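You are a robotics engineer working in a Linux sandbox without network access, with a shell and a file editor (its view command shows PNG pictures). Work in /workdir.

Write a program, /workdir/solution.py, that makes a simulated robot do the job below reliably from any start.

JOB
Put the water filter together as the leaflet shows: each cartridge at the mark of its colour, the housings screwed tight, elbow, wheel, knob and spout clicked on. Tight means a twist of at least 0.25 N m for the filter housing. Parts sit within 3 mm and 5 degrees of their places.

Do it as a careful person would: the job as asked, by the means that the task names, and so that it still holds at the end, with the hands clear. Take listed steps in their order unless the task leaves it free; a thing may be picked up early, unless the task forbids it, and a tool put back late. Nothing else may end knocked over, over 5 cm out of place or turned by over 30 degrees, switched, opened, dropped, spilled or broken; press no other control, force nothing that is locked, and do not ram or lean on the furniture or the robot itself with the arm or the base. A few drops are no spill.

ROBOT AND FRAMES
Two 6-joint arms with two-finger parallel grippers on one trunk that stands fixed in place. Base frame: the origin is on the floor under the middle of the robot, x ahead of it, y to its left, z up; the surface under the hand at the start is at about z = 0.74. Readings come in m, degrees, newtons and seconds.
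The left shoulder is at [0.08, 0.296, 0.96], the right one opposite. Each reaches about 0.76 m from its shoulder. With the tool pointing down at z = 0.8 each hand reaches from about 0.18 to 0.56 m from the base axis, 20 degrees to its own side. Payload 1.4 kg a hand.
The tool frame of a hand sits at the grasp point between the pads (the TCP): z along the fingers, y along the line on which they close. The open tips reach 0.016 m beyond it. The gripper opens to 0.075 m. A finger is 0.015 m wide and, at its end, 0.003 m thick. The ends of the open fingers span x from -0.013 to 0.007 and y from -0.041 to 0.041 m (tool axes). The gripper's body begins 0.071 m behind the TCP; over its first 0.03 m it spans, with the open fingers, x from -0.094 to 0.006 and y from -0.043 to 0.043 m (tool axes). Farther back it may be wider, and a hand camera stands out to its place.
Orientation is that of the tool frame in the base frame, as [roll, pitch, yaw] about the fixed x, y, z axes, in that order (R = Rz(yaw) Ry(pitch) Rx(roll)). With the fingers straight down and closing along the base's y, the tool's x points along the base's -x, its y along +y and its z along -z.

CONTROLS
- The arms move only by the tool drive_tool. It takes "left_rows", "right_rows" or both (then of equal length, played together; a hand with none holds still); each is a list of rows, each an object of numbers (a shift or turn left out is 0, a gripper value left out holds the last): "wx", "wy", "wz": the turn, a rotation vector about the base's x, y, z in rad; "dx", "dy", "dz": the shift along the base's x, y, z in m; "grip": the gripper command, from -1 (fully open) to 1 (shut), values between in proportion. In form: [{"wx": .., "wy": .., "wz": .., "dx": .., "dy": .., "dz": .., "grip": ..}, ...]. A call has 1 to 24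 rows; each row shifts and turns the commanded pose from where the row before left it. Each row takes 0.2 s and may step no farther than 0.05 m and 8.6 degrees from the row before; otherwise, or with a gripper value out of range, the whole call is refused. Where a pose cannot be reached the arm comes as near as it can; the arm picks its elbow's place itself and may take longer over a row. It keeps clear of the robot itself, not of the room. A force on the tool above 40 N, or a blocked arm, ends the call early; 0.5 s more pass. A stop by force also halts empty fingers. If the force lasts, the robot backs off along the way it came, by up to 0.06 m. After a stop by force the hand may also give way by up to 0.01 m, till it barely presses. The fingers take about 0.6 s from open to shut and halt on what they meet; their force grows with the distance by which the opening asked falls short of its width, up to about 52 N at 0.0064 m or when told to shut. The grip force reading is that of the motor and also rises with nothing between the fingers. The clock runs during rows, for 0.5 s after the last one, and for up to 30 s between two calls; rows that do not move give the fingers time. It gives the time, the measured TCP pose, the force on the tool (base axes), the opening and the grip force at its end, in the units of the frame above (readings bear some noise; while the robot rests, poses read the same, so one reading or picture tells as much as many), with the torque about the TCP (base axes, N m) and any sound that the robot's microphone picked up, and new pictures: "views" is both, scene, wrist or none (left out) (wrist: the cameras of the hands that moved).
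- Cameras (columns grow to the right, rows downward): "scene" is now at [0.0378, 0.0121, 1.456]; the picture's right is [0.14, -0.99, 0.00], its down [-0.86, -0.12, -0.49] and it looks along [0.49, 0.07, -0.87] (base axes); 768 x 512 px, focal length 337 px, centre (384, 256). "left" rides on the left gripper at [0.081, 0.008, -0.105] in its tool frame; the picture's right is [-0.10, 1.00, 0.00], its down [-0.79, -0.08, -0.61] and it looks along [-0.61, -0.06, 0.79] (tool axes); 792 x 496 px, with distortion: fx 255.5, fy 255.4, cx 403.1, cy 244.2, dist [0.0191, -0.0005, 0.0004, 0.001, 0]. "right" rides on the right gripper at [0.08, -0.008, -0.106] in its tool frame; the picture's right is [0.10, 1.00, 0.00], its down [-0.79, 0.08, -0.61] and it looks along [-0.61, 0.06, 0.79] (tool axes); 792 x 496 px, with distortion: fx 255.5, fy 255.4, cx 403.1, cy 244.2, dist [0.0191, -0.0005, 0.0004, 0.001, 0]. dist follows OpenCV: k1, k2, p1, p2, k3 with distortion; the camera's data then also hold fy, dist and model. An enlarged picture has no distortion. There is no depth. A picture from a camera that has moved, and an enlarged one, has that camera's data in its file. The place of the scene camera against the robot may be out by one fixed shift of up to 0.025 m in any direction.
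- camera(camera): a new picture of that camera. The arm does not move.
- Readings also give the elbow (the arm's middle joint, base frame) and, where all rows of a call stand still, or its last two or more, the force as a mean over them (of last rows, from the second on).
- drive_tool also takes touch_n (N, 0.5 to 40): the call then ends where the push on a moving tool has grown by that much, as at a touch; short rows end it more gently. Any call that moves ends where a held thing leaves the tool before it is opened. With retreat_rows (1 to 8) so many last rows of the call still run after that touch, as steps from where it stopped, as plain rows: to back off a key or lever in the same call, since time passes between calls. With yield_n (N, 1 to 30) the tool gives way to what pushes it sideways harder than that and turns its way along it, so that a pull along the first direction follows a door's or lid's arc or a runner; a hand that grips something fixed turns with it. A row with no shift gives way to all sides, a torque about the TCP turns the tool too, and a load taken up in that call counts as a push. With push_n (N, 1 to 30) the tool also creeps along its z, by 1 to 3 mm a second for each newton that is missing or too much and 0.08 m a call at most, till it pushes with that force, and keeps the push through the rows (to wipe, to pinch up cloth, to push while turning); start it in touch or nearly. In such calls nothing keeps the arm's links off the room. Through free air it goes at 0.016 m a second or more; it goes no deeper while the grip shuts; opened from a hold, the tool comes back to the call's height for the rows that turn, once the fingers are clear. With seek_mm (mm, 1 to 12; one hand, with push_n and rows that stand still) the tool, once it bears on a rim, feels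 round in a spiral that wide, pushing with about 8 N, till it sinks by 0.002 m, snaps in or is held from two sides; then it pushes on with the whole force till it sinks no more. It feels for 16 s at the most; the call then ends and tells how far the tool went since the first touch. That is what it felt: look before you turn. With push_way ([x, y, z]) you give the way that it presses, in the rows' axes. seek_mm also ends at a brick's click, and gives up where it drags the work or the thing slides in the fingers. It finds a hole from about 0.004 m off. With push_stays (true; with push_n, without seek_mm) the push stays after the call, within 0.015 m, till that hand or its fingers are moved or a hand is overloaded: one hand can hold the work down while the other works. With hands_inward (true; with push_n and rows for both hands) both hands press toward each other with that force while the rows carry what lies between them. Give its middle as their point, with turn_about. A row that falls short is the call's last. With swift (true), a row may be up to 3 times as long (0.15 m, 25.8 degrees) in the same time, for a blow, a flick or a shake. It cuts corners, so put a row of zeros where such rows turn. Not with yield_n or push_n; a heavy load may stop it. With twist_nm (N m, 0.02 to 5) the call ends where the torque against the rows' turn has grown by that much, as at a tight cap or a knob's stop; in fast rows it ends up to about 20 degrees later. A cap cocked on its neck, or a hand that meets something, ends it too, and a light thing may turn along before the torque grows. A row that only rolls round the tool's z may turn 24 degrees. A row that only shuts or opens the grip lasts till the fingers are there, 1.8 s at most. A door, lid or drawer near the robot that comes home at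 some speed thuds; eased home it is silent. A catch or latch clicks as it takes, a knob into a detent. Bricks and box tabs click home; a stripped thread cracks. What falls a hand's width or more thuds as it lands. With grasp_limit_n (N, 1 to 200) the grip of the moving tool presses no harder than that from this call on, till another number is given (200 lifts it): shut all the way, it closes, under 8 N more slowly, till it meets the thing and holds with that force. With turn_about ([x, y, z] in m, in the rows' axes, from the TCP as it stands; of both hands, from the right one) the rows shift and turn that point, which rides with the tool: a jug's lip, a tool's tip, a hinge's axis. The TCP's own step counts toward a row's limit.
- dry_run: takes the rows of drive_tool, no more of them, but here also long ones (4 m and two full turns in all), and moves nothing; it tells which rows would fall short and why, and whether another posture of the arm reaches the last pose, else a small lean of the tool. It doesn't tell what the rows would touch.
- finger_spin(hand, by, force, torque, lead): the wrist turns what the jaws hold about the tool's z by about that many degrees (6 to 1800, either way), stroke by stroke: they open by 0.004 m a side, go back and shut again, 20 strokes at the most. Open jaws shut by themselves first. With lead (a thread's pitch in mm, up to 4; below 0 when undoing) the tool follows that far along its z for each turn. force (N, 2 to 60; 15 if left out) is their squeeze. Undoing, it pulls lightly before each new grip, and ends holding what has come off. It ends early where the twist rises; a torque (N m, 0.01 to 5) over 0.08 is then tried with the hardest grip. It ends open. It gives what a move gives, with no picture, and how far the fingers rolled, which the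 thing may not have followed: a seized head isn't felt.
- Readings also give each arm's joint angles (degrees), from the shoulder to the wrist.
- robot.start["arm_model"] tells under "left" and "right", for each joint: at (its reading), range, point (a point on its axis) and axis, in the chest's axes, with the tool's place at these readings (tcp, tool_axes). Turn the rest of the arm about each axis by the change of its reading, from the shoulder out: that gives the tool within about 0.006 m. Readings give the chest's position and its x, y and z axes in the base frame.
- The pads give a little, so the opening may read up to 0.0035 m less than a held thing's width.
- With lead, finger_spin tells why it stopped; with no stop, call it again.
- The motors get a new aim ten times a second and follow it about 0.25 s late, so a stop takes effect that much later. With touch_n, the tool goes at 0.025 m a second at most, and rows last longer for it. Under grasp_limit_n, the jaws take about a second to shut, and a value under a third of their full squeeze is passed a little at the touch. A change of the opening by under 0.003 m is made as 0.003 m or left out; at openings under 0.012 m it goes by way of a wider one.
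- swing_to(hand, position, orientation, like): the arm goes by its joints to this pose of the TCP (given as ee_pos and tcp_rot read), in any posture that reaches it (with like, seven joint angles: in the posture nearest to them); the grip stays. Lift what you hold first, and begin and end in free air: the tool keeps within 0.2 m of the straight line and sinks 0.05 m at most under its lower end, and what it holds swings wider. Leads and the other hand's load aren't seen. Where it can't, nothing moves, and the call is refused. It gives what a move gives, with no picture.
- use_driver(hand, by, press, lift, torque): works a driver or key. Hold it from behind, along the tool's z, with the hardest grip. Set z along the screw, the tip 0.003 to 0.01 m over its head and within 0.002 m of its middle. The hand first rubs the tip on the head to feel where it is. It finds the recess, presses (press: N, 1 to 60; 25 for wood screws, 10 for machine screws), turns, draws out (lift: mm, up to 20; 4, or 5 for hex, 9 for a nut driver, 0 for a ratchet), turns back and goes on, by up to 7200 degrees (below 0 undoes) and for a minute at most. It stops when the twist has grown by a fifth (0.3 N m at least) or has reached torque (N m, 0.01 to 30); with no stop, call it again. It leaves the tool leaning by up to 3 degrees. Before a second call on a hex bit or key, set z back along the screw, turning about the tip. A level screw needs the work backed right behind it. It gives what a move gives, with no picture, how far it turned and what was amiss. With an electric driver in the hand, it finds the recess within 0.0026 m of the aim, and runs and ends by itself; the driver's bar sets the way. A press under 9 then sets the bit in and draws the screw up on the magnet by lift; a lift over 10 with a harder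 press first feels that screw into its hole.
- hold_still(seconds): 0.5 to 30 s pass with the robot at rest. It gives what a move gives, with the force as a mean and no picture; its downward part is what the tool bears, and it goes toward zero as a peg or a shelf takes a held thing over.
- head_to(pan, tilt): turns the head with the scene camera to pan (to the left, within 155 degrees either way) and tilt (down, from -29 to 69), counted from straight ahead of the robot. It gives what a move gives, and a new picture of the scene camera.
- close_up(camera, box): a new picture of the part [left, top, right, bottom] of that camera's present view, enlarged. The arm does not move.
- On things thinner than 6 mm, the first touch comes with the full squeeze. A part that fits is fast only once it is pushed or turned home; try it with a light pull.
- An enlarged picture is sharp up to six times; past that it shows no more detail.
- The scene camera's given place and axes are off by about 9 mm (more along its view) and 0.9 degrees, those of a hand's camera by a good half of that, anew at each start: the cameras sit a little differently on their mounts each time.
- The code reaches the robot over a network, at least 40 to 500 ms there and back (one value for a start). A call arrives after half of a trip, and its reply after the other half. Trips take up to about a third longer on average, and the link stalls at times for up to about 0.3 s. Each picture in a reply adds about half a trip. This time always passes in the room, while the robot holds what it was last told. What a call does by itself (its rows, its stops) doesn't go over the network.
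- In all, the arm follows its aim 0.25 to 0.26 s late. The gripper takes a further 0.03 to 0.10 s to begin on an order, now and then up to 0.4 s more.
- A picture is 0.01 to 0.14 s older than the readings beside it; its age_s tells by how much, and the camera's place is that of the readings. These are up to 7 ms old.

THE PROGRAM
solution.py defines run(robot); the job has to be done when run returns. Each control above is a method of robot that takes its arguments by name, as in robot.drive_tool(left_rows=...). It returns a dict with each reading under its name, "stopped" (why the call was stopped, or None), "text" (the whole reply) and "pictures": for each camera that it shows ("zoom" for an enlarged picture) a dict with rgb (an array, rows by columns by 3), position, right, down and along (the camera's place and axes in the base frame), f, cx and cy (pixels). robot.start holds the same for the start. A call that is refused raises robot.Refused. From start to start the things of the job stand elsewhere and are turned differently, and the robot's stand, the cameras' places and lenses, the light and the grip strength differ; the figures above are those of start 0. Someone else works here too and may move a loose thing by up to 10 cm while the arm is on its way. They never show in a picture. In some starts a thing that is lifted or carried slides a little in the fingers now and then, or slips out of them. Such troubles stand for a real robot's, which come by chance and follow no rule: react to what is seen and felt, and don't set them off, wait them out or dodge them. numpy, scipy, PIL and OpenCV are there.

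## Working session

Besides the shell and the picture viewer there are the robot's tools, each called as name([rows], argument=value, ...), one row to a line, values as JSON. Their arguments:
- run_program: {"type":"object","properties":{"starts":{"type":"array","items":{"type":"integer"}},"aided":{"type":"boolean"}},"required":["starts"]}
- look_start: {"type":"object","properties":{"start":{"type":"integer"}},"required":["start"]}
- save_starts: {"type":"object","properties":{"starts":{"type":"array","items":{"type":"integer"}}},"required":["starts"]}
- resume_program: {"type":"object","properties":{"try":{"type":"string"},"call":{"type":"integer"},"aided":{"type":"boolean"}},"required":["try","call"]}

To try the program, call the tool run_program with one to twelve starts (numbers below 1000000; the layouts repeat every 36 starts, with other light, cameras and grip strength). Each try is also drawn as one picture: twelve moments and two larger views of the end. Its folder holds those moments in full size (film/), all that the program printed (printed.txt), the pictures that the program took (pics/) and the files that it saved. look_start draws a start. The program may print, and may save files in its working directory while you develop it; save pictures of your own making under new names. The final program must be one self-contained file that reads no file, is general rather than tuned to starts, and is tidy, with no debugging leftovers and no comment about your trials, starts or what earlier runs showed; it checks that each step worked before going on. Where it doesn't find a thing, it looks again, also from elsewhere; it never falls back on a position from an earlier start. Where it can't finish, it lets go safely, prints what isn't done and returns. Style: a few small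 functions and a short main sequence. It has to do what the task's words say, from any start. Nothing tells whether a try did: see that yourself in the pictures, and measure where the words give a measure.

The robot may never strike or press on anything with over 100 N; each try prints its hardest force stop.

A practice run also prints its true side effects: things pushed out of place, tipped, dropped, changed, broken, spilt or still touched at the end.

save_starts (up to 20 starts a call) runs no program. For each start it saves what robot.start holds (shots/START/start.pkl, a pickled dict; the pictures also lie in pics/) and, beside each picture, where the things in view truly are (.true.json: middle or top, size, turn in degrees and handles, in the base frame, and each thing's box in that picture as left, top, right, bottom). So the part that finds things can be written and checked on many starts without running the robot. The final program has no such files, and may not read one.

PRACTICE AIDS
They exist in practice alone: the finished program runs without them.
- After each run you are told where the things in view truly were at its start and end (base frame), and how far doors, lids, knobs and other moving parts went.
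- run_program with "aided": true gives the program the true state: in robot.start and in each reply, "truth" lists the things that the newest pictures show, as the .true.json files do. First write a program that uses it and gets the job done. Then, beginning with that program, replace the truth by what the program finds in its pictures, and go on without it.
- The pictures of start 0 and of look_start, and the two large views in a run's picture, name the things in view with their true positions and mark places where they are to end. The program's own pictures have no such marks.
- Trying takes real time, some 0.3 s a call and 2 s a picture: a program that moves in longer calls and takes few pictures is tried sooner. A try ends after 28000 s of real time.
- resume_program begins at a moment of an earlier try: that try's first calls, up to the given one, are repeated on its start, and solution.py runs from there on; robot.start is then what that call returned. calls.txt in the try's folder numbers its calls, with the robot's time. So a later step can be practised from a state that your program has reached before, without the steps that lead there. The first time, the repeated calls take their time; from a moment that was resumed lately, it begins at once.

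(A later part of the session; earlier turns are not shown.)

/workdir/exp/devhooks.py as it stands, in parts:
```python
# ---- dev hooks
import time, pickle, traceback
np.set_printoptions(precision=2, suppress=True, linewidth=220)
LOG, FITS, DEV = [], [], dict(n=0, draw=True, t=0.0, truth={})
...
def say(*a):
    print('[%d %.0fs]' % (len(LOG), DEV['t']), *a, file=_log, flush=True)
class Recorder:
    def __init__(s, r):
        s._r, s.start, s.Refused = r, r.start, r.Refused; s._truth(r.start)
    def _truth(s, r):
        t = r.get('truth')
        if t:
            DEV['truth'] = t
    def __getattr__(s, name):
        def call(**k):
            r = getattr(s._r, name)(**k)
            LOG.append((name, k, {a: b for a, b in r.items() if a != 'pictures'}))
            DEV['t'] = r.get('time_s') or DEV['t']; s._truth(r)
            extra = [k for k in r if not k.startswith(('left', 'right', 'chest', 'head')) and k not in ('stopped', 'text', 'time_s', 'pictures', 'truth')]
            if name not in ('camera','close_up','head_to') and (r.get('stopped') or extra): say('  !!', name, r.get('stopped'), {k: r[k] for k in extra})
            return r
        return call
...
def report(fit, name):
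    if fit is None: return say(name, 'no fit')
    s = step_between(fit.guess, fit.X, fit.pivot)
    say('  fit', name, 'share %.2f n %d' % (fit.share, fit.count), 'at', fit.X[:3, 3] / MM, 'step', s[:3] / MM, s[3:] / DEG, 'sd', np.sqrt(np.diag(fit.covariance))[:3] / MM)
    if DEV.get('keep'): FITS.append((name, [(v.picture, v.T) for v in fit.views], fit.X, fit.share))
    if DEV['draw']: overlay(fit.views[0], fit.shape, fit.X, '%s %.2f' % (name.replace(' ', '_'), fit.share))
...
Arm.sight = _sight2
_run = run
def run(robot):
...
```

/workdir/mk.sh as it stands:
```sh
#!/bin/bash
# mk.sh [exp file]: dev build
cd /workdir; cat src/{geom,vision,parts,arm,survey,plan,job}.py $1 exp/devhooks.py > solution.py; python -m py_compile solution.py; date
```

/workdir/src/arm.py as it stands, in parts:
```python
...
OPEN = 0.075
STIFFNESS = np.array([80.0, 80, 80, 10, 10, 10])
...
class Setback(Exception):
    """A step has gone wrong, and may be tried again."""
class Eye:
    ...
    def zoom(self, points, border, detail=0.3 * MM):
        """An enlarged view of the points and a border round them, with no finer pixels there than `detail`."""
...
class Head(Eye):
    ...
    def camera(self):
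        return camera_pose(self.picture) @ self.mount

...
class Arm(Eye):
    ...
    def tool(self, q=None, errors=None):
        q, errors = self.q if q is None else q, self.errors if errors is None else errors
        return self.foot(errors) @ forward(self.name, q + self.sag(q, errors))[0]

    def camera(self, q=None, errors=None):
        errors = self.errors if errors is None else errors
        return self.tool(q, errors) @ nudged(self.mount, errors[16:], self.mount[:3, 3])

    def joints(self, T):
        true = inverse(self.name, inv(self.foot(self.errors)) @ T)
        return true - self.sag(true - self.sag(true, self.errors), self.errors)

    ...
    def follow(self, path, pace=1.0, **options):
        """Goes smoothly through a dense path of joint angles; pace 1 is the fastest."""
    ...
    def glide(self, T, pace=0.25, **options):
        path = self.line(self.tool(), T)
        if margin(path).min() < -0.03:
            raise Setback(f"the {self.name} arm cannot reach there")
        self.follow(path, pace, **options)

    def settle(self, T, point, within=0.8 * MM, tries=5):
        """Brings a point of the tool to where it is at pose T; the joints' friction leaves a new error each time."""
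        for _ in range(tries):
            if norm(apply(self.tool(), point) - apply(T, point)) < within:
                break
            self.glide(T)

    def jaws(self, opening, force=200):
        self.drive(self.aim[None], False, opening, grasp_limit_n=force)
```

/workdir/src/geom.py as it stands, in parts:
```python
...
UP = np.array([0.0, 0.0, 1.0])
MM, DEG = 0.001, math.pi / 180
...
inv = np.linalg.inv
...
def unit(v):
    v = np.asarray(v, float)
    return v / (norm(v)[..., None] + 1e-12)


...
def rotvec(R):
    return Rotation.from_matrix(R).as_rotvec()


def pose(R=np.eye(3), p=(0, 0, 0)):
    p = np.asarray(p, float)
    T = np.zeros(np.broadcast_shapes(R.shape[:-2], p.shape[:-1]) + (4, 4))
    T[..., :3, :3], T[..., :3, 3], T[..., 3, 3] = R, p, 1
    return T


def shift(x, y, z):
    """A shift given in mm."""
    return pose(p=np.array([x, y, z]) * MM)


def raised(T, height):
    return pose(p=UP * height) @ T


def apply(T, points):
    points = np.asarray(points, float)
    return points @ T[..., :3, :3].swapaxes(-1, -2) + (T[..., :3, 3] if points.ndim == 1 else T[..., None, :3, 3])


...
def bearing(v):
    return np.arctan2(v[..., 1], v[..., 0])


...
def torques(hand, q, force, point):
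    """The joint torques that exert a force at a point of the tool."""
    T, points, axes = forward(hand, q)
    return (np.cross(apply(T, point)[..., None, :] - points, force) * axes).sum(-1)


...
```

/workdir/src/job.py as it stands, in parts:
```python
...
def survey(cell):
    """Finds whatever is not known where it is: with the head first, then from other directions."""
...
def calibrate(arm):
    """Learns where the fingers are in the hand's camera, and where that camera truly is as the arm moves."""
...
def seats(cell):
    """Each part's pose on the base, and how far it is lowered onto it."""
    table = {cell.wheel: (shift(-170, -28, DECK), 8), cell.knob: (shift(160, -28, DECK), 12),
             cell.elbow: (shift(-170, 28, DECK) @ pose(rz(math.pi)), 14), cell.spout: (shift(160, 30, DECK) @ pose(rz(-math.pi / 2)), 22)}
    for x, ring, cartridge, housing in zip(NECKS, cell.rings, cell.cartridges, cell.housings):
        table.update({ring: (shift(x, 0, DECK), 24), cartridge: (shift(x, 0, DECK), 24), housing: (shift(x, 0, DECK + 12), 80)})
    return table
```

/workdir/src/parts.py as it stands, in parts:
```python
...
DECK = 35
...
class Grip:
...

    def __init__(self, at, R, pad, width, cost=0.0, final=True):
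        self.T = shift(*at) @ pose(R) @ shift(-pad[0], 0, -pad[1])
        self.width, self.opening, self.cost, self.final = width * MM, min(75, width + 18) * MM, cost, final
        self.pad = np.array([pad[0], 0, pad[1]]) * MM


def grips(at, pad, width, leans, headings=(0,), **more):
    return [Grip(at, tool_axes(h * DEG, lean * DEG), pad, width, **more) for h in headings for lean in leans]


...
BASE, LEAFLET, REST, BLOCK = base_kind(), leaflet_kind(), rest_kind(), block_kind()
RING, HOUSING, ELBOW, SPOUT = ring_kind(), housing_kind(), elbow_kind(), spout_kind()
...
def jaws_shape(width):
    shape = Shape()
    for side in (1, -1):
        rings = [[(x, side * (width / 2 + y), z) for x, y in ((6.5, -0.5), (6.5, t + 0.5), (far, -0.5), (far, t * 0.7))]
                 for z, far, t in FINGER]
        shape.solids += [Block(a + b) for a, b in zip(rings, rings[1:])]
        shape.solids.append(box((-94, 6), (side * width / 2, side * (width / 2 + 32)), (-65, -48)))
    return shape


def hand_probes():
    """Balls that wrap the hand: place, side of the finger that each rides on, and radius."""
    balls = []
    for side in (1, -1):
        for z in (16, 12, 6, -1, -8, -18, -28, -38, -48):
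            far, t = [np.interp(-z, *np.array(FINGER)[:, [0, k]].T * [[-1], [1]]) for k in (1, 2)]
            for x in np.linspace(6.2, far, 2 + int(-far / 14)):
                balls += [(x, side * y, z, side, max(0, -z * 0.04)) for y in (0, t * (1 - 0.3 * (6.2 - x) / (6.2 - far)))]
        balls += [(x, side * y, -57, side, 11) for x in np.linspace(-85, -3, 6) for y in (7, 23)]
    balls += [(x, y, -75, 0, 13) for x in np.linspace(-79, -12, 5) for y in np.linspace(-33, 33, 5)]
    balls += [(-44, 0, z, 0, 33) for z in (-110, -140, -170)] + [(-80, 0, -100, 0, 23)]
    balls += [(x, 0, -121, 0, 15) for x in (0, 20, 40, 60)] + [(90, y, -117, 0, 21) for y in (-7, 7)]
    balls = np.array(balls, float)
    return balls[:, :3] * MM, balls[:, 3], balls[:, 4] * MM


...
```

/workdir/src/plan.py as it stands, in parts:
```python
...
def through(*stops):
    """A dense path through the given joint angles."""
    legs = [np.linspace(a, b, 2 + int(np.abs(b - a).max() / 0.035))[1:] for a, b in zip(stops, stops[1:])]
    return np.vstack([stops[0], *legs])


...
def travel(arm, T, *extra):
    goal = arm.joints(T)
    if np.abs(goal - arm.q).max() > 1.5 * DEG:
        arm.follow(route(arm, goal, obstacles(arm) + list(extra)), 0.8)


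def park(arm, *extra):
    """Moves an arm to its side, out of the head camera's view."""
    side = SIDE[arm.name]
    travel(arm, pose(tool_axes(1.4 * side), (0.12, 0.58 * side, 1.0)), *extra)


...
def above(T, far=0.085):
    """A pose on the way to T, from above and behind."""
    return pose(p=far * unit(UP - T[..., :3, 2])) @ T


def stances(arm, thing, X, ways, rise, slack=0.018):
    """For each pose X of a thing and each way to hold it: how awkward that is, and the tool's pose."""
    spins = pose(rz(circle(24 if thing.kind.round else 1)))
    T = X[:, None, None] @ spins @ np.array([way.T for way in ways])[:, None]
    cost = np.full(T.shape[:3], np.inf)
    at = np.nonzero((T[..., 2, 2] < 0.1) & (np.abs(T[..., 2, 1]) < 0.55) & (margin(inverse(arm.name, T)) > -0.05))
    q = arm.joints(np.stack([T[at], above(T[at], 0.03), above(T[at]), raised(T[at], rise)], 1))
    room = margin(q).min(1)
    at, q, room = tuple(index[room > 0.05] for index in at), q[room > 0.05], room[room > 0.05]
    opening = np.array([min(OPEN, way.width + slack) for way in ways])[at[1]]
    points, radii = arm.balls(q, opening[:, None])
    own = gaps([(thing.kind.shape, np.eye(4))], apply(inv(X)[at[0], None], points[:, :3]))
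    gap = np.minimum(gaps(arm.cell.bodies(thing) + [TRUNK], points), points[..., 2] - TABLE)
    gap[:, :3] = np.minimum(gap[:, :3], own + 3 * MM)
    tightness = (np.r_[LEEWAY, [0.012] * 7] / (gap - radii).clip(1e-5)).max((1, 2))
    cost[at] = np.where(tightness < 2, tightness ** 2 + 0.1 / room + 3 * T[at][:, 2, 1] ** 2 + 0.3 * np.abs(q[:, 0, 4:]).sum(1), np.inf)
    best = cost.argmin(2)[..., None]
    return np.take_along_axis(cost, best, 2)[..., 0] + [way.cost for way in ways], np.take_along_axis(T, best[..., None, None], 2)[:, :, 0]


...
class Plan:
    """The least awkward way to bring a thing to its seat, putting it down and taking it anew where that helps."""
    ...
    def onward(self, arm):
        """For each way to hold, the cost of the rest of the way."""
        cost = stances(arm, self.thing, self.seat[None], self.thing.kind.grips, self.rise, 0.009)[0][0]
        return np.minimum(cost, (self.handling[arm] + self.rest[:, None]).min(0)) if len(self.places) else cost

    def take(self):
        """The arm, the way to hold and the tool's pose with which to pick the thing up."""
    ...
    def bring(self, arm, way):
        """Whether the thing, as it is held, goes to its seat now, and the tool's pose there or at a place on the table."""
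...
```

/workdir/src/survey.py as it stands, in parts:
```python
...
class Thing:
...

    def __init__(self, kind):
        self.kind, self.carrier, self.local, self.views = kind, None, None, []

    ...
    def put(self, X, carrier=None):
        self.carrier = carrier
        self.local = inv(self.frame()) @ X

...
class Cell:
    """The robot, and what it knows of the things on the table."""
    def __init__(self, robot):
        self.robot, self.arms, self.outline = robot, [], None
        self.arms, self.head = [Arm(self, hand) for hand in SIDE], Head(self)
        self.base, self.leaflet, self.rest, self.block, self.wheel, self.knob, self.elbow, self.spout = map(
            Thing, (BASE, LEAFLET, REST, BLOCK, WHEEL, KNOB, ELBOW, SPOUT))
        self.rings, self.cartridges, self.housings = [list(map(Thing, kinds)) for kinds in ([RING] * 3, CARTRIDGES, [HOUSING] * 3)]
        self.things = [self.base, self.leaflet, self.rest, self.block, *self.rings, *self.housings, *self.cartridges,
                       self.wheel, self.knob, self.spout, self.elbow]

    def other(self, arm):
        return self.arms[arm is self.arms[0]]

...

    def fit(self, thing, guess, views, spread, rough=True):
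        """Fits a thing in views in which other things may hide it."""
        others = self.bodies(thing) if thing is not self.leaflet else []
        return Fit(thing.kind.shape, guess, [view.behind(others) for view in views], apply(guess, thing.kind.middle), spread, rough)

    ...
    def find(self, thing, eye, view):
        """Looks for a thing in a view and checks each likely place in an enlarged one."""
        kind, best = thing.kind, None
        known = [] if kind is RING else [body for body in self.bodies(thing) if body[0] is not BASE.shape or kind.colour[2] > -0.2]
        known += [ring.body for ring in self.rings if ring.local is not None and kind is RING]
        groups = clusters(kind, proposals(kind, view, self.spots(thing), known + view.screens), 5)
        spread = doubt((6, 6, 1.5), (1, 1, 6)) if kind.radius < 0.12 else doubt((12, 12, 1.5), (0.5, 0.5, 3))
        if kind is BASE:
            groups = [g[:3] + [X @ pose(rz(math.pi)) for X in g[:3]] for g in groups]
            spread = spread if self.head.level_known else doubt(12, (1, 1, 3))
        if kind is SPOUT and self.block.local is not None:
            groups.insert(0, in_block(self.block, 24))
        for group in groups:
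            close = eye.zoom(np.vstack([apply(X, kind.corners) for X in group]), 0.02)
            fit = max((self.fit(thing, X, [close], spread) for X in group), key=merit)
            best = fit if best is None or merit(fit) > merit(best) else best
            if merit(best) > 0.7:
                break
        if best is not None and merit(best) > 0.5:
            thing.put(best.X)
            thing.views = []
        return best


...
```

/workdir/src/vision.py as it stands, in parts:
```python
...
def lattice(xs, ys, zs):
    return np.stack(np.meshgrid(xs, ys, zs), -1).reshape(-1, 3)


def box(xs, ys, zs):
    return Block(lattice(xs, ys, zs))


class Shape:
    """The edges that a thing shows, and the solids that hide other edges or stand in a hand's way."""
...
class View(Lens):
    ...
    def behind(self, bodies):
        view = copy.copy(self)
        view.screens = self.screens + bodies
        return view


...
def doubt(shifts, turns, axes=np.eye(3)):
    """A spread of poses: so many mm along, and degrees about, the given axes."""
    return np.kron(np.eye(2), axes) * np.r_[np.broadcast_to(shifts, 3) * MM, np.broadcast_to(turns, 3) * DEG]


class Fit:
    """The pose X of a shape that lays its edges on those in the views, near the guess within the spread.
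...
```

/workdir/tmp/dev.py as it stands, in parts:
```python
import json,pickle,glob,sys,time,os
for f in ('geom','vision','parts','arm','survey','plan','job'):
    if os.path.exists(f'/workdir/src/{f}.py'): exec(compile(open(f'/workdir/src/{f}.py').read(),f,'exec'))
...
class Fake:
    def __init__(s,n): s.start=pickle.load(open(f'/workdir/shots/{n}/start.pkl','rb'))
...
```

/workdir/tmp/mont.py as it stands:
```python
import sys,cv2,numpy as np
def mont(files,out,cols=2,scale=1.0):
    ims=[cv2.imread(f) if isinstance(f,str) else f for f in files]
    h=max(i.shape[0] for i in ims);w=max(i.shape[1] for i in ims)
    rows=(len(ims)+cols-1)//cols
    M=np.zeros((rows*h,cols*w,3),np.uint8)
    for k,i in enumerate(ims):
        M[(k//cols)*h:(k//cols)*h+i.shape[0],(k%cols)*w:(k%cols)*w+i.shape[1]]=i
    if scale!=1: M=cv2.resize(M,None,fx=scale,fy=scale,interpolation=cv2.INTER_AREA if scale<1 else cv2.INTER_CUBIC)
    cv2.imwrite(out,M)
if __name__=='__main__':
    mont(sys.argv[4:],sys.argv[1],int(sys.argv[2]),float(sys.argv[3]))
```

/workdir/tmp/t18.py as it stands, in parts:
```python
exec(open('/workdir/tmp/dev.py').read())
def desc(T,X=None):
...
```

View /workdir/tmp/m.png

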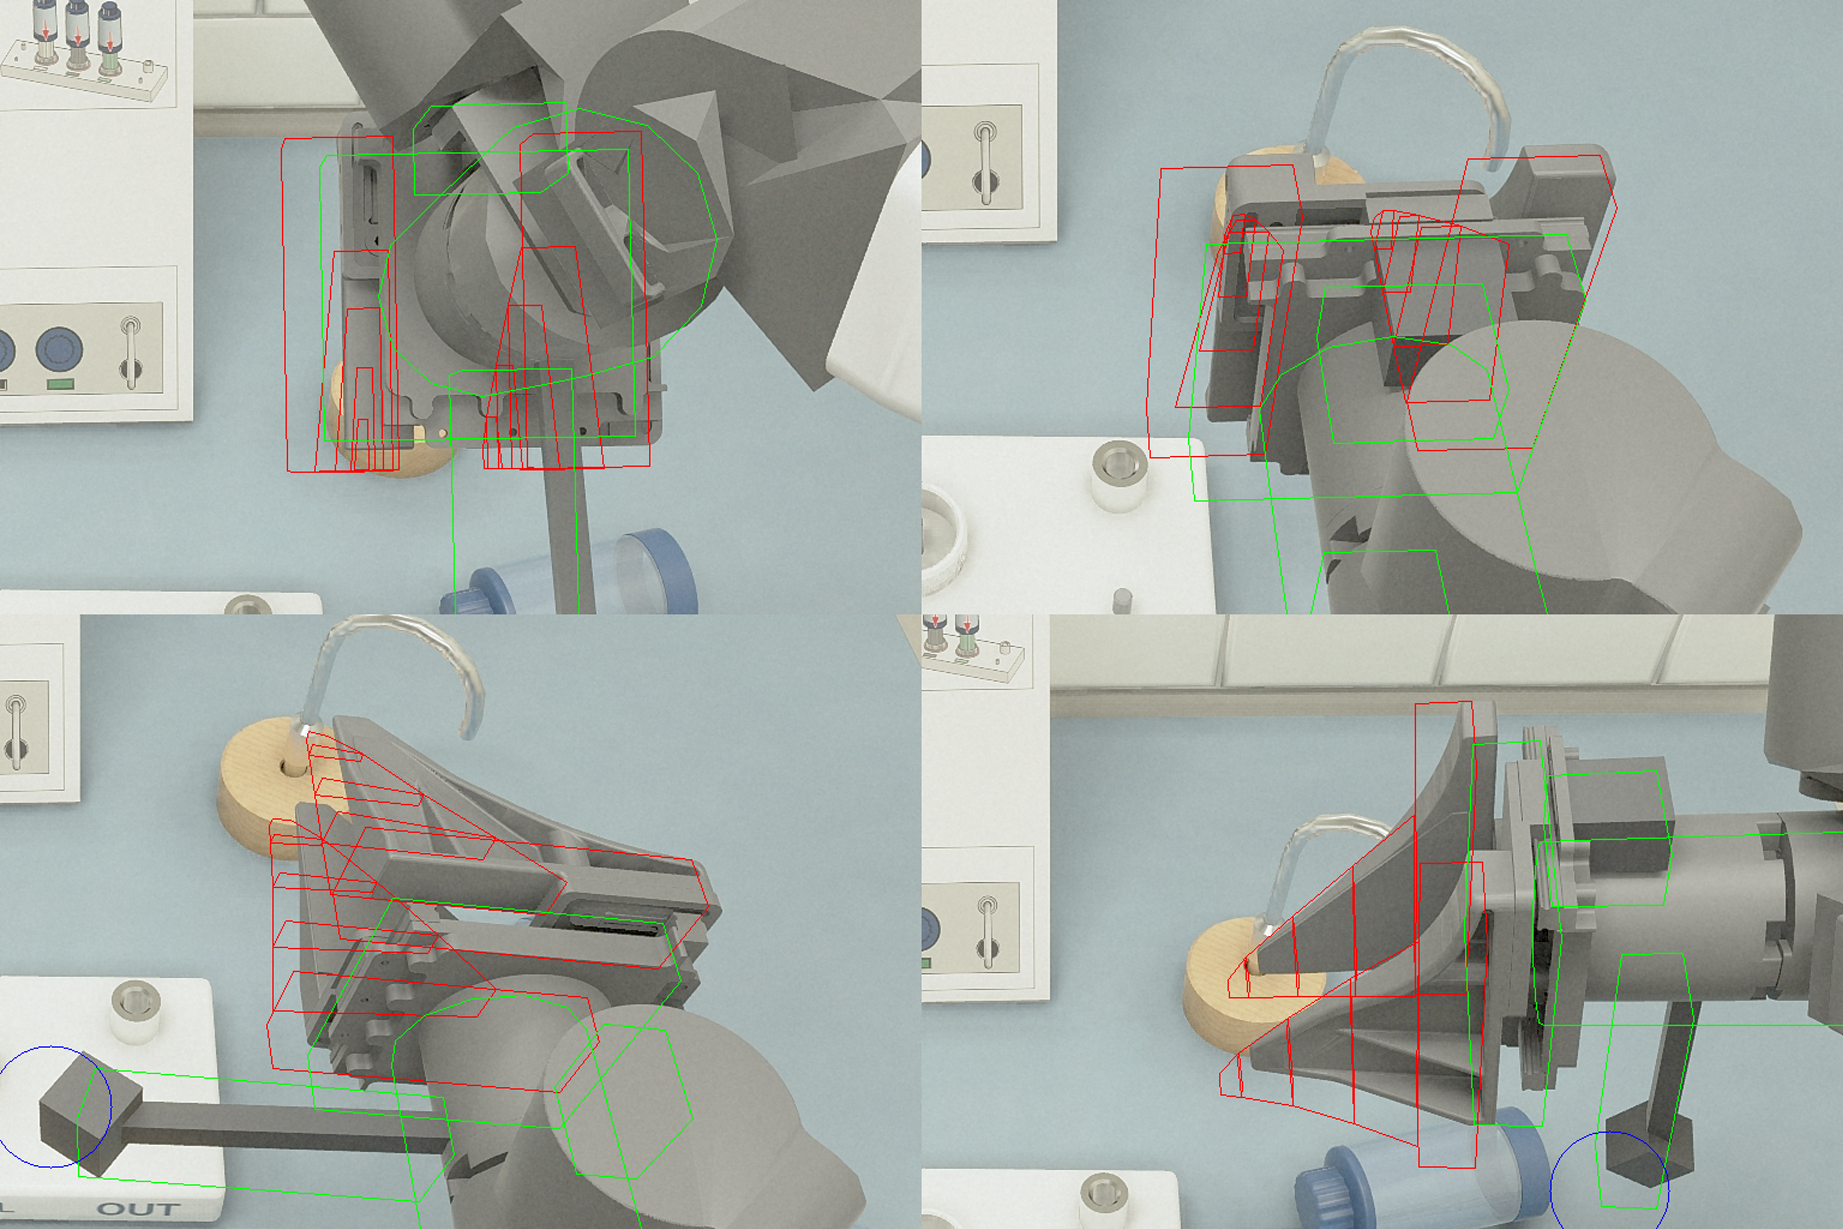

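```bash
cd /workdir && python - <<'E'
s=open('src/parts.py').read()
s=s.replace("balls += [(x, side * y, -57, side, 11) for x in np.linspace(-85, -3, 6) for y in (7, 23)]","balls += [(x, side * y, -58, side, 8) for x in np.linspace(-87, -1, 8) for y in (7, 17)]")
s=s.replace("side * (width / 2 + 32)), (-65, -48)","side * (width / 2 + 26)), (-65, -48)")
s=s.replace("(x, y, -75, 0, 13) for x in np.linspace(-79, -12, 5) for y in np.linspace(-33, 33, 5)","(x, y, -76, 0, 12) for x in np.linspace(-80, -8, 5) for y in np.linspace(-32, 32, 5)")
s=s.replace("(x, 0, -121, 0, 15) for x in (0, 20, 40, 60)] + [(90, y, -117, 0, 21) for y in (-7, 7)]","(x, 0, -121, 0, 12) for x in (0, 20, 40, 60)] + [(88, y, -117, 0, 20) for y in (-7, 7)]")
open('src/parts.py','w').write(s)
s=open('src/plan.py').read()
s=s.replace("tightness < 2,","tightness < 3,").replace("self.rise, 0.009)","self.rise, 0.007)")
open('src/plan.py','w').write(s)
s=open('src/job.py').read()
s=s.replace("ring: (shift(x, 0, DECK), 24)","ring: (shift(x, 0, DECK + 6), 20)")
open('src/job.py','w').write(s)
s=open('src/arm.py').read()
s=s.replace('''    def jaws(''','''    def press(self, T, point, force):
        """Aims so far beyond pose T that the soft joints exert the force there, at a point of the tool."""
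        q = self.joints(T)
        self.follow(through(self.aim, q + torques(self.name, q, force, point) / STIFFNESS), 0.4, free=False)

    def jaws(''')
open('src/arm.py','w').write(s)
s=open('exp/devhooks.py').read()
s=s.replace("_run = run","""_cfit = Cell.fit
def _cfit2(self, thing, *a, **k):
    fit = _cfit(self, thing, *a, **k)
    if sys._getframe(1).f_code.co_name not in ('<genexpr>', '<listcomp>', 'find'): report(fit, sys._getframe(1).f_code.co_name + ' ' + thing.kind.name)
    return fit
Cell.fit = _cfit2
_run = run""").replace("import time,","import sys, time,")
open('exp/devhooks.py','w').write(s)
E
cat > src/work.py <<'E'


# ---------------------------------------------------------------- handling


def look(arm, thing, spread):
    """Refines a thing's pose with the hand's camera."""
    view = arm.zoom(apply(thing.X, thing.kind.corners), 0.015, 0.2 * MM)
    fit = arm.cell.fit(thing, thing.X, [view], spread)
    if fit.share < 0.5:
        raise Setback(f"the {thing.kind.name} is not where it was")
    thing.put(fit.X, thing.carrier)


def look_at_base(arm, seat, spread):
    """Refines the base's pose, most of all round a seat."""
    base = arm.cell.base
    view = arm.zoom(apply(base.X, seat[:3, 3] * (1, 1, 0) + lattice((-0.05, 0.05), (-0.04, 0.04), DECK * MM)), 0.02)
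    fit = arm.cell.fit(base, base.X, [view], spread, pivot=apply(base.X, seat[:3, 3]))
    if fit.share < 0.5:
        raise Setback("the base is not where it was")
    base.put(fit.X)


def pick(arm, thing, way, T, rise):
    hold = inv(thing.X) @ T
    travel(arm, above(T))
    arm.jaws(way.opening)
    look(arm, thing, doubt((5, 5, 1.2), (0.7, 0.7, 5)))
    arm.glide(above(thing.X @ hold, 0.03))
    look(arm, thing, doubt((1.5, 1.5, 1), (0.5, 0.5, 2)))
    T = thing.X @ hold
    arm.glide(T, 0.15)
    arm.settle(T, way.pad, 1.2 * MM, 3)
    arm.jaws(*way.squeeze)
    say('gripped', thing.kind.name, arm.width / MM, arm.reply[arm.name + '_gripper_force'], 'err', apply(inv(T) @ arm.tool(), way.pad) / MM - way.pad / MM)
    thing.put(thing.X, arm)
    thing.local = pose(p=(0, -apply(thing.local, way.at)[1], 0)) @ thing.local
    arm.held = thing
    arm.glide(raised(arm.tool(), rise), 0.2)
    look(arm, thing, doubt((1.5, 1, 1.5), 2))


def let_go(arm, way, slack, carrier=None):
    thing = arm.held
    thing.put(thing.X, carrier)
    arm.held = None
    arm.jaws(min(OPEN, way.width + slack))
    arm.glide(above(arm.tool(), 0.07), 0.2)


def set_down(arm, way, T):
    travel(arm, raised(T, 0.03))
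    arm.glide(raised(T, 0.002), 0.15)
    arm.press(raised(T, -0.003), way.pad, -2 * UP)
    arm.press(arm.tool(), way.pad, 0 * UP)
    thing = arm.held
    X = T @ thing.local
    let_go(arm, way, 0.018)
    thing.put(pose(X[:3, :3], np.r_[thing.X[:2, 3], X[2, 3]]))


def fetch(cell, thing, seat, depth):
    """Brings a thing over its seat; gives the arm, its way to hold and the thing's seat, turned as it will sit."""
    plan = Plan(cell, thing, cell.base.X @ seat, depth + 0.012)
    for _ in range(4):
        arm, way, T = plan.take()
        say('take', thing.kind.name, arm.name, desc(T))
        park(cell.other(arm))
        pick(arm, thing, way, T, 0.05)
        final, T = plan.bring(arm, way)
        say('bring', final, desc(T))
        if final:
            seat = inv(cell.base.X) @ T @ thing.local
            travel(arm, raised(T, depth + 0.025))
            look_at_base(arm, seat, doubt(3, 0.7))
            look(arm, thing, doubt((1.5, 1, 1.5), 2))
            return arm, way, seat
        set_down(arm, way, T)
    raise Setback(f"the {thing.kind.name} could not be brought to its place")


def off_seat(thing, seat):
    """Where a thing's foot is, counted from its seat in the base's axes."""
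    return (inv(thing.cell.base.X) @ thing.X)[:3, 3] - seat[:3, 3]
E
python - <<'E'
s=open('/workdir/src/parts.py').read()
s=s.replace("def __init__(self, at, R, pad, width, cost=0.0, final=True):","def __init__(self, at, R, pad, width, cost=0.0, squeeze=(0.0, 200)):")
s=s.replace("self.width, self.opening, self.cost, self.final = width * MM, min(75, width + 18) * MM, cost, final","self.width, self.opening, self.cost, self.squeeze = width * MM, min(75, width + 18) * MM, cost, squeeze")
s=s.replace("self.pad = np.array([pad[0], 0, pad[1]]) * MM","self.at, self.pad = np.array(at) * MM, np.array([pad[0], 0, pad[1]]) * MM")
open('/workdir/src/parts.py','w').write(s)
s=open('/workdir/src/survey.py').read()
s=s.replace("def fit(self, thing, guess, views, spread, rough=True):","def fit(self, thing, guess, views, spread, pivot=None):")
s=s.replace("        return Fit(thing.kind.shape, guess, [view.behind(others) for view in views], apply(guess, thing.kind.middle), spread, rough)","        pivot = apply(guess, thing.kind.middle) if pivot is None else pivot\n        return Fit(thing.kind.shape, guess, [view.behind(others) for view in views], pivot, spread)")
s=s.replace("    def __init__(self, kind):\n        self.kind, self.carrier, self.local, self.views = kind, None, None, []","    def __init__(self, cell, kind):\n        self.cell, self.kind, self.carrier, self.local = cell, kind, None, None")
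s=s.replace("            thing.views = []\n","")
s=s.replace("        self.base, self.leaflet,","        new = partial(Thing, self)\n        self.base, self.leaflet,").replace("            Thing, (BASE","            new, (BASE").replace("list(map(Thing, kinds))","list(map(new, kinds))")
open('/workdir/src/survey.py','w').write(s)
s=open('/workdir/exp/devhooks.py').read()
s=s.replace("class Recorder:","""def desc(T):
    h = np.cross(T[:3, 1], UP)
    return 'h%.0f l%.0f' % (bearing(h) / DEG, math.atan2(T[:3, 2] @ unit(h), -T[2, 2]) / DEG)
def state(arm, thing, seat, tag=''):
    X = inv(thing.cell.base.X) @ thing.X
    say(tag, 'off', off_seat(thing, seat) / MM, 'tilt', rotvec(X[:3, :3] @ seat[:3, :3].T) / DEG, 'F', arm.reply[arm.name + '_ft_force'], 'M', arm.reply[arm.name + '_ft_torque'], 'w %.1f' % (arm.width / MM))
def snap(eye, points, name, border=0.03):
    v = eye.zoom(np.atleast_2d(points), border, 0.1 * MM); cv2.imwrite('f%04d_%s.jpg' % (len(LOG), name), v.rgb[:, :, ::-1]); return v
def ready(robot, arms=(0, 1)):
    cell = Cell(robot); d = DEV['draw']; DEV['draw'] = False
    for arm in cell.arms: park(arm, (Shape(box((150, 900), (-800, 800), (0, 920))), np.eye(4)))
    survey(cell)
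    for i in arms: calibrate(cell.arms[i]); park(cell.arms[i])
    DEV['draw'] = d; return cell
class Recorder:""")
open('/workdir/exp/devhooks.py','w').write(s)
E
sed -i 's/plan,job}/plan,work,job}/' mk.sh; sed -i "s/'plan','job'/'plan','work','job'/" tmp/dev.py
cat > exp/e9.py <<'E'
def run(robot):
    DEV['keep']=1
    cell=ready(robot);S=seats(cell)
    for ring,sq in zip(cell.rings,((0.056,200),(0,2),(0,6))):
      try:
        for w in RING.grips: w.squeeze=sq
        seat,depth=S[ring];arm,way,seat=fetch(cell,ring,seat,depth*MM)
        goal=lambda h: cell.base.X@raised(seat,h*MM)@inv(ring.local)
        pt=ring.local[:3,3]
        arm.glide(goal(14));look_at_base(arm,seat,doubt(1.5,0.4));arm.settle(goal(14),pt);state(arm,ring,seat,'hover')
        for h in (7,0):
            arm.glide(goal(h),0.1);state(arm,ring,seat,'down');arm.settle(goal(h),pt,1*MM,2);state(arm,ring,seat,'down')
        snap(arm,ring.middle,'held',0.05)
        let_go(arm,way,0.01,cell.base);ring.local=raised(seat,-0.006)
        look(arm,ring,doubt(2,2))
      except Setback as e: say('SETBACK',e);arm=[a for a in cell.arms if a.held];[let_go(a,way,.01) for a in arm]
    c=cell.cartridges[0]
    seat,depth=S[c];arm,way,seat=fetch(cell,c,seat,depth*MM)
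    goal=lambda h: cell.base.X@raised(seat,h*MM)@inv(c.local)
    pt=c.local[:3,3]
    arm.glide(goal(28));look_at_base(arm,seat,doubt(1.5,0.4));look(arm,c,doubt(1,1));arm.settle(goal(28),pt);state(arm,c,seat,'hover')
    for h in (22,16,8):
        arm.glide(goal(h),0.1);state(arm,c,seat,'down %d'%h)
    for f in (0,2,4,7,10,14,20):
        arm.press(goal(0),pt,-f*UP);state(arm,c,seat,'press %d'%f)
    arm.press(arm.tool(),pt,0*UP);state(arm,c,seat,'relax')
    let_go(arm,way,0.01,cell.base);look(arm,c,doubt(2,2));state(arm,c,seat,'end')
E
./mk.sh exp/e9.py; python tmp/t18.py 8
```

```text
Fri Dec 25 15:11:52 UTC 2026
8 [0.45 0.11] -91 16s ring: l h-57 l10>h-16 l10 | ring: l h-57 l10>h-31 l10 | ring: l h-57 l20>h-31 l20 | white: l h20 l45>h-16 l45 | black: l h19 l45>h-31 l45 | green: l h36 l30>h-31 l30 | housi: r h-80 l-15>h14 l75 | housi: r h-125 l-30>h44 l60 | housi: r h103 l-15>h29 l75 | wheel: l h-1 l0>h59 l0 | elbow: FAIL the elbo | knob: r h61 l0>h-16 l0 | spout: FAIL the spou
```

run_program(starts=[8])

```text
start 8: the program ran to its end; ended at 143 s after 76 calls; force stops 0; side effects: none; picture: runs/016_start8/film.png
truly, at the start (base frame, m): filter base middle [0.454, 0.112, 0.769], turned -91.0 degrees; sealing ring middle [0.288, 0.146, 0.756], turned -87.0 degrees; sediment cartridge middle [0.528, 0.389, 0.785], turned 20.0 degrees; sealing ring middle [0.293, 0.056, 0.756], turned -87.0 degrees; carbon cartridge middle [0.51, 0.452, 0.785], turned -101.0 degrees; sealing ring middle [0.299, -0.034, 0.756], turned -87.0 degrees; mineral cartridge middle [0.337, 0.492, 0.785], turned -54.0 degrees; filter housing middle [0.33, -0.175, 0.768], turned -80.0 degrees; filter housing middle [0.343, -0.363, 0.768], turned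 -125.0 degrees; filter housing middle [0.503, -0.213, 0.768], turned 103.0 degrees; inlet elbow middle [0.4, 0.496, 0.749], turned -6.0 degrees; month wheel middle [0.304, 0.308, 0.746], turned -1.0 degrees; flow knob middle [0.26, -0.175, 0.751], turned 91.0 degrees; swan neck spout middle [0.626, -0.181, 0.829], turned -33.0 degrees; seal rest middle [0.293, 0.056, 0.747], turned -87.0 degrees; spout block middle [0.649, -0.146, 0.757], turned -123.0 degrees
truly, at the end (base frame, m): filter base middle [0.454, 0.112, 0.769], turned -91.0 degrees; sealing ring middle [0.288, 0.146, 0.756], turned -87.0 degrees; sediment cartridge middle [0.528, 0.389, 0.785], turned 20.0 degrees; sealing ring middle [0.293, 0.056, 0.756], turned -87.0 degrees; carbon cartridge middle [0.51, 0.452, 0.785], turned -101.0 degrees; sealing ring middle [0.297, -0.034, 0.756], turned -90.0 degrees; mineral cartridge middle [0.337, 0.492, 0.785], turned -54.0 degrees; filter housing middle [0.33, -0.175, 0.768], turned -80.0 degrees; filter housing middle [0.343, -0.363, 0.768], turned -125.0 degrees; filter housing middle [0.503, -0.213, 0.768], turned 103.0 degrees; inlet elbow middle [0.4, 0.496, 0.749], turned -6.0 degrees; month wheel middle [0.304, 0.308, 0.746], turned -1.0 degrees; flow knob middle [0.26, -0.175, 0.751], turned 91.0 degrees; swan neck spout middle [0.626, -0.181, 0.829], turned -33.0 degrees; seal rest middle [0.293, 0.056, 0.747], turned -87.0 degrees; spout block middle [0.649, -0.146, 0.757], turned -123.0 degrees
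as")
<run_path>.Setback: the ring is not where it was

During handling of the above exception, another exception occurred:

Traceback (most recent call last):
  File "solution.py", line 1440, in run
    try: _run(Recorder(robot))
         ~~~~^^^^^^^^^^^^^^^^^
  File "solution.py", line 1355, in run
    except Setback as e: say('SETBACK',e);arm=[a for a in cell.arms if a.held];[let_go(a,way,.01) for a in arm]
                                                                                         ^^^
UnboundLocalError: cannot access local variable 'way' where it is not associated with a value
```

```bash
cd /workdir && grep -v sight runs/016_start8/log.txt | cut -c1-200 | sed -n '5,7p;17,26p'; python tmp/mont.py tmp/m.png 3 0.8 runs/016_start8/f*.jpg
```

```text
[10 12s]   fit find ring share 0.98 n 123 at [292.52 -37.28 754.85] step [0.51 0.73 0.85] [-0.09 -0.61  0.  ] sd [0.47 0.15 1.32]
[11 12s]   fit find ring share 0.98 n 121 at [281.45 142.46 754.8 ] step [1.43 0.44 0.8 ] [ 0.38 -0.57  0.  ] sd [0.45 0.33 1.33]
[12 12s]   fit find ring share 0.99 n 122 at [286.96  52.61 754.83] step [0.94 0.6  0.83] [ 0.18 -0.63 -0.  ] sd [0.46 0.19 1.32]
[23 12s]   fit find elbow share 0.75 n 59 at [401.76 509.03 748.39] step [-0.73  3.13  0.13] [ 0.05 -0.09 -4.38] sd [0.79 1.03 1.45]
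[63 122s] take ring left h-60 l10
[67 131s]   fit look ring share 0.92 n 184 at [291.53 -36.9  755.62] step [-0.99  0.38  0.77] [-0.24  0.2  -0.15] sd [0.12 0.2  0.37]
[69 133s]   fit look ring share 0.92 n 184 at [291.58 -36.23 755.79] step [0.05 0.67 0.17] [-0.04  0.04 -0.01] sd [0.12 0.19 0.29]
[74 140s] gripped ring 56.0 0.4 err [-0.24 -0.4   0.18]
[76 142s]   fit look ring share 0.02 n 171 at [292.06 -34.49 801.51] step [ 1.39  0.48 -0.48] [0.56 0.05 0.03] sd [0.39 0.59 0.86]
[76 142s] SETBACK the ring is not where it was
[76 142s] Traceback (most recent call last):
  File "solution.py", line 1346, in run
    seat,depth=S[ring];arm,way,seat=fetch(cell,ring,seat,depth*MM)
```

View /workdir/tmp/m.png

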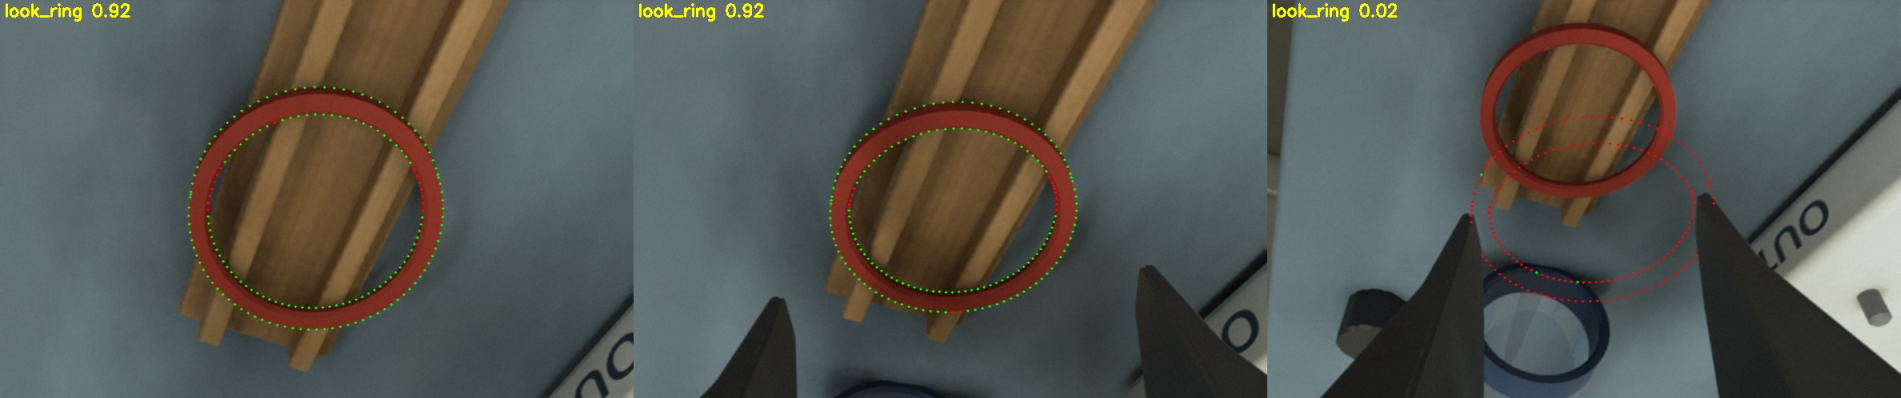

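```bash
cd /workdir && python - <<'E'
s=open('exp/e9.py').read()
s=s.replace("((0.056,200),(0,2),(0,6))","((0.053,200),(0,2),(0,6))")
s=s.replace("except Setback as e: say('SETBACK',e);arm=[a for a in cell.arms if a.held];[let_go(a,way,.01) for a in arm]","except Setback as e: say('SETBACK',e);arm=[a for a in cell.arms if a.held];[let_go(a,RING.grips[0],.01) for a in arm]")
open('exp/e9.py','w').write(s)
s=open('src/work.py').read()
s=s.replace("    thing.put(thing.X, arm)\n","    snap(arm, thing.middle, 'gripped', 0.04)\n    thing.put(thing.X, arm)\n")
open('src/work.py','w').write(s)
E
./mk.sh exp/e9.py
```

```text
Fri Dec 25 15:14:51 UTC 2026
```

run_program(starts=[8])

```text
start 8: the program ran to its end; ended at 234 s after 137 calls; force stops 0; side effects: none; picture: runs/017_start8/film.png
truly, at the start (base frame, m): filter base middle [0.454, 0.112, 0.769], turned -91.0 degrees; sealing ring middle [0.288, 0.146, 0.756], turned -87.0 degrees; sediment cartridge middle [0.528, 0.389, 0.785], turned 20.0 degrees; sealing ring middle [0.293, 0.056, 0.756], turned -87.0 degrees; carbon cartridge middle [0.51, 0.452, 0.785], turned -101.0 degrees; sealing ring middle [0.299, -0.034, 0.756], turned -87.0 degrees; mineral cartridge middle [0.337, 0.492, 0.785], turned -54.0 degrees; filter housing middle [0.33, -0.175, 0.768], turned -80.0 degrees; filter housing middle [0.343, -0.363, 0.768], turned -125.0 degrees; filter housing middle [0.503, -0.213, 0.768], turned 103.0 degrees; inlet elbow middle [0.4, 0.496, 0.749], turned -6.0 degrees; month wheel middle [0.304, 0.308, 0.746], turned -1.0 degrees; flow knob middle [0.26, -0.175, 0.751], turned 91.0 degrees; swan neck spout middle [0.626, -0.181, 0.829], turned -33.0 degrees; seal rest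 middle [0.293, 0.056, 0.747], turned -87.0 degrees; spout block middle [0.649, -0.146, 0.757], turned -123.0 degrees
truly, at the end (base frame, m): filter base middle [0.454, 0.112, 0.769], turned -91.0 degrees; sealing ring middle [0.277, 0.142, 0.756], turned -75.0 degrees; sediment cartridge middle [0.456, 0.212, 0.82], turned -13.0 degrees; sealing ring middle [0.286, 0.054, 0.756], turned -87.0 degrees; carbon cartridge middle [0.51, 0.452, 0.785], turned -101.0 degrees; sealing ring middle [0.297, -0.033, 0.756], turned -90.0 degrees; mineral cartridge middle [0.337, 0.492, 0.785], turned -54.0 degrees; filter housing middle [0.33, -0.175, 0.768], turned -80.0 degrees; filter housing middle [0.343, -0.363, 0.768], turned -125.0 degrees; filter housing middle [0.503, -0.213, 0.768], turned 103.0 degrees; inlet elbow middle [0.4, 0.496, 0.749], turned -6.0 degrees; month wheel middle [0.304, 0.308, 0.746], turned -1.0 degrees; flow knob middle [0.26, -0.175, 0.751], turned 91.0 degrees; swan neck spout middle [0.626, -0.181, 0.829], turned -33.0 degrees; seal rest middle [0.287, 0.055, 0.747], turned -83.0 degrees; water filter leaflet middle [0.742, 0.184, 0.873], turned -89.0 degrees
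```

```bash
cd /workdir && grep -v -e sight -e find runs/017_start8/log.txt | cut -c1-200; python tmp/mont.py tmp/m.png 4 0.6 runs/017_start8/f*{gripped,cartridge,base}*.jpg
```

```text
[65 123s] take ring left h-60 l10
[69 132s]   fit look ring share 0.94 n 184 at [285.51  53.29 756.07] step [-1.36  0.71  1.24] [-0.52  0.19 -0.24] sd [0.12 0.21 0.36]
[71 135s]   fit look ring share 0.90 n 184 at [285.32  53.86 756.37] step [-0.18  0.57  0.31] [-0.13  0.08 -0.02] sd [0.12 0.19 0.29]
[76 142s] gripped ring 52.0 0.7 err [ 1.24 -0.75  0.36]
[79 144s]   fit look ring share 0.04 n 157 at [284.5   54.54 804.14] step [ 1.02 -0.14  0.32] [ 0.04 -0.   -0.01] sd [0.49 0.66 0.91]
[79 144s] SETBACK the ring is not where it was
[81 149s] take ring left h-75 l20
[84 152s]   fit look ring share 0.86 n 184 at [280.46 144.06 756.05] step [-0.89  1.65  1.28] [-0.71  0.34 -0.3 ] sd [0.17 0.27 0.36]
[86 155s]   fit look ring share 0.80 n 184 at [279.47 143.8  756.08] step [-0.98 -0.26  0.02] [-0.01  0.26 -0.03] sd [0.09 0.27 0.28]
[89 161s] gripped ring 46.0 1.3 err [0.71 0.55 0.62]
[91 164s]   !! drive_tool stopped in row 6 (left hand): the held thing left the tool; the commanded pose is now the measured one {'stopped in row 6 (left hand)': 'the held thing left the tool; the com
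[91 164s] SETBACK the left arm was stopped: stopped in row 6 (left hand): the held thing left the tool; the commanded pose is now the measured one
[93 168s] take ring left h-60 l20
[96 172s]   fit look ring share 0.91 n 184 at [291.26 -36.29 756.23] step [-1.16  1.03  1.44] [-0.45  0.09 -0.24] sd [0.17 0.26 0.36]
[98 175s]   fit look ring share 0.92 n 184 at [290.72 -36.4  756.17] step [-0.54 -0.11 -0.06] [-0.03  0.13 -0.02] sd [0.15 0.26 0.29]
[101 182s] gripped ring 36.0 8.0 err [-2.4  -0.17 -0.28]
[103 185s]   !! drive_tool stopped in row 5 (left hand): the held thing left the tool; the commanded pose is now the measured one {'stopped in row 5 (left hand)': 'the held thing left the tool; the co
[103 185s] SETBACK the left arm was stopped: stopped in row 5 (left hand): the held thing left the tool; the commanded pose is now the measured one
[105 190s] take white cartridge left h15 l45
[108 195s]   fit look white cartridge share 0.77 n 154 at [518.51 386.87 741.12] step [-2.92  1.59  0.88] [ 0.04 -0.48  0.03] sd [0.51 0.3  0.32]
[110 198s]   fit look white cartridge share 0.69 n 171 at [517.91 386.76 740.41] step [-0.57 -0.06 -0.71] [-0.07  0.04 -0.01] sd [0.51 0.16 0.2 ]
[112 203s] gripped white cartridge 36.0 51.7 err [-2.63  0.09  0.05]
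[115 205s]   fit look white cartridge share 0.70 n 121 at [516.28 386.05 785.11] step [-0.13 -0.22  0.61] [ 0.   -2.05  0.02] sd [0.77 0.19 0.26]
[115 205s] bring True h-16 l44
[117 208s]   fit look_at_base base share 0.86 n 249 at [447.47 108.26 741.03] step [ 0.02 -0.21  1.17] [ 0.08 -0.21 -0.03] sd [0.14 0.08 0.14]
[118 208s]   fit look white cartridge share 0.75 n 119 at [451.61 211.12 826.78] step [-0.52  0.2   0.16] [-0.05 -1.09 -0.  ] sd [0.72 0.23 0.29]
[120 211s]   fit look_at_base base share 0.85 n 226 at [446.72 107.96 740.21] step [-0.61 -0.27 -0.91] [-0.06  0.17 -0.02] sd [0.13 0.09 0.13]
[121 211s]   fit look white cartridge share 0.81 n 120 at [449.11 207.01 806.33] step [-0.38  0.07 -0.02] [ 0.02 -0.17  0.  ] sd [0.54 0.19 0.22]
[123 214s] hover off [ 0.11 -0.63 28.2 ] tilt [-0.01 -0.15 -0.03] F [-1.6, 0.6, 0.0] M [-0.02, 0.03, 0.0] w 36.0
[124 215s] down 22 off [-0.51  1.03 22.62] tilt [ 0.09 -0.17  0.07] F [0.6, -0.4, 1.1] M [0.0, 0.08, -0.02] w 36.0
[125 216s] down 16 off [ 0.    0.35 20.33] tilt [0.19 0.26 0.08] F [-3.9, 1.0, 5.7] M [0.06, 0.26, -0.02] w 36.0
[126 218s] down 8 off [ 0.64  2.91 19.14] tilt [ 0.95  0.   -0.09] F [-6.4, 2.0, 8.9] M [0.14, 0.47, 0.04] w 36.0
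[127 219s] press 0 off [-0.56  2.85  2.84] tilt [ 0.84 -0.04  0.04] F [-7.5, 1.5, 10.7] M [-0.02, 0.01, 0.04] w 36.0
[128 220s] press 2 off [0.66 2.15 2.14] tilt [ 0.54  0.02 -0.06] F [-9.0, 1.6, 9.2] M [-0.12, -0.2, -0.01] w 36.0
[129 221s] press 4 off [0.68 1.68 1.64] tilt [ 0.31 -0.07  0.11] F [-6.1, 1.5, 11.2] M [-0.07, -0.26, -0.01] w 36.0
[130 222s] press 7 off [-1.05  1.21  0.86] tilt [ 0.2  -0.12  0.24] F [-7.5, 1.7, 13.8] M [-0.1, -0.23, 0.02] w 36.0
[131 224s] press 10 off [-0.3   0.4  -0.24] tilt [ 0.01 -0.08  0.04] F [-9.2, 2.1, 17.7] M [-0.17, -0.37, 0.02] w 36.0
[132 225s] press 14 off [-1.16 -1.66 -2.01] tilt [-0.38  0.01  0.14] F [-8.1, 3.1, 21.5] M [-0.16, -0.37, 0.03] w 36.0
[133 227s] press 20 off [-1.62 -7.16 -7.24] tilt [-1.33  0.31  0.11] F [-7.4, 2.4, 24.8] M [-0.15, -0.5, 0.01] w 36.0
[134 230s] relax off [0.16 1.36 1.16] tilt [ 0.67 -0.31  0.07] F [-9.4, 2.0, 9.0] M [-0.1, -0.24, -0.02] w 36.0
[137 234s]   fit look white cartridge share 0.81 n 146 at [445.68 210.79 776.11] step [-3.31  2.71 -0.3 ] [ 0.43  0.99 -0.01] sd [0.78 0.27 0.26]
[137 234s] end off [-2.82 -2.78  0.86] tilt [-0.32  0.11  0.06] F [0.9, -1.0, -1.0] M [0.0, -0.02, -0.03] w 46.0
[137 234s] cpu 23.466840867
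```

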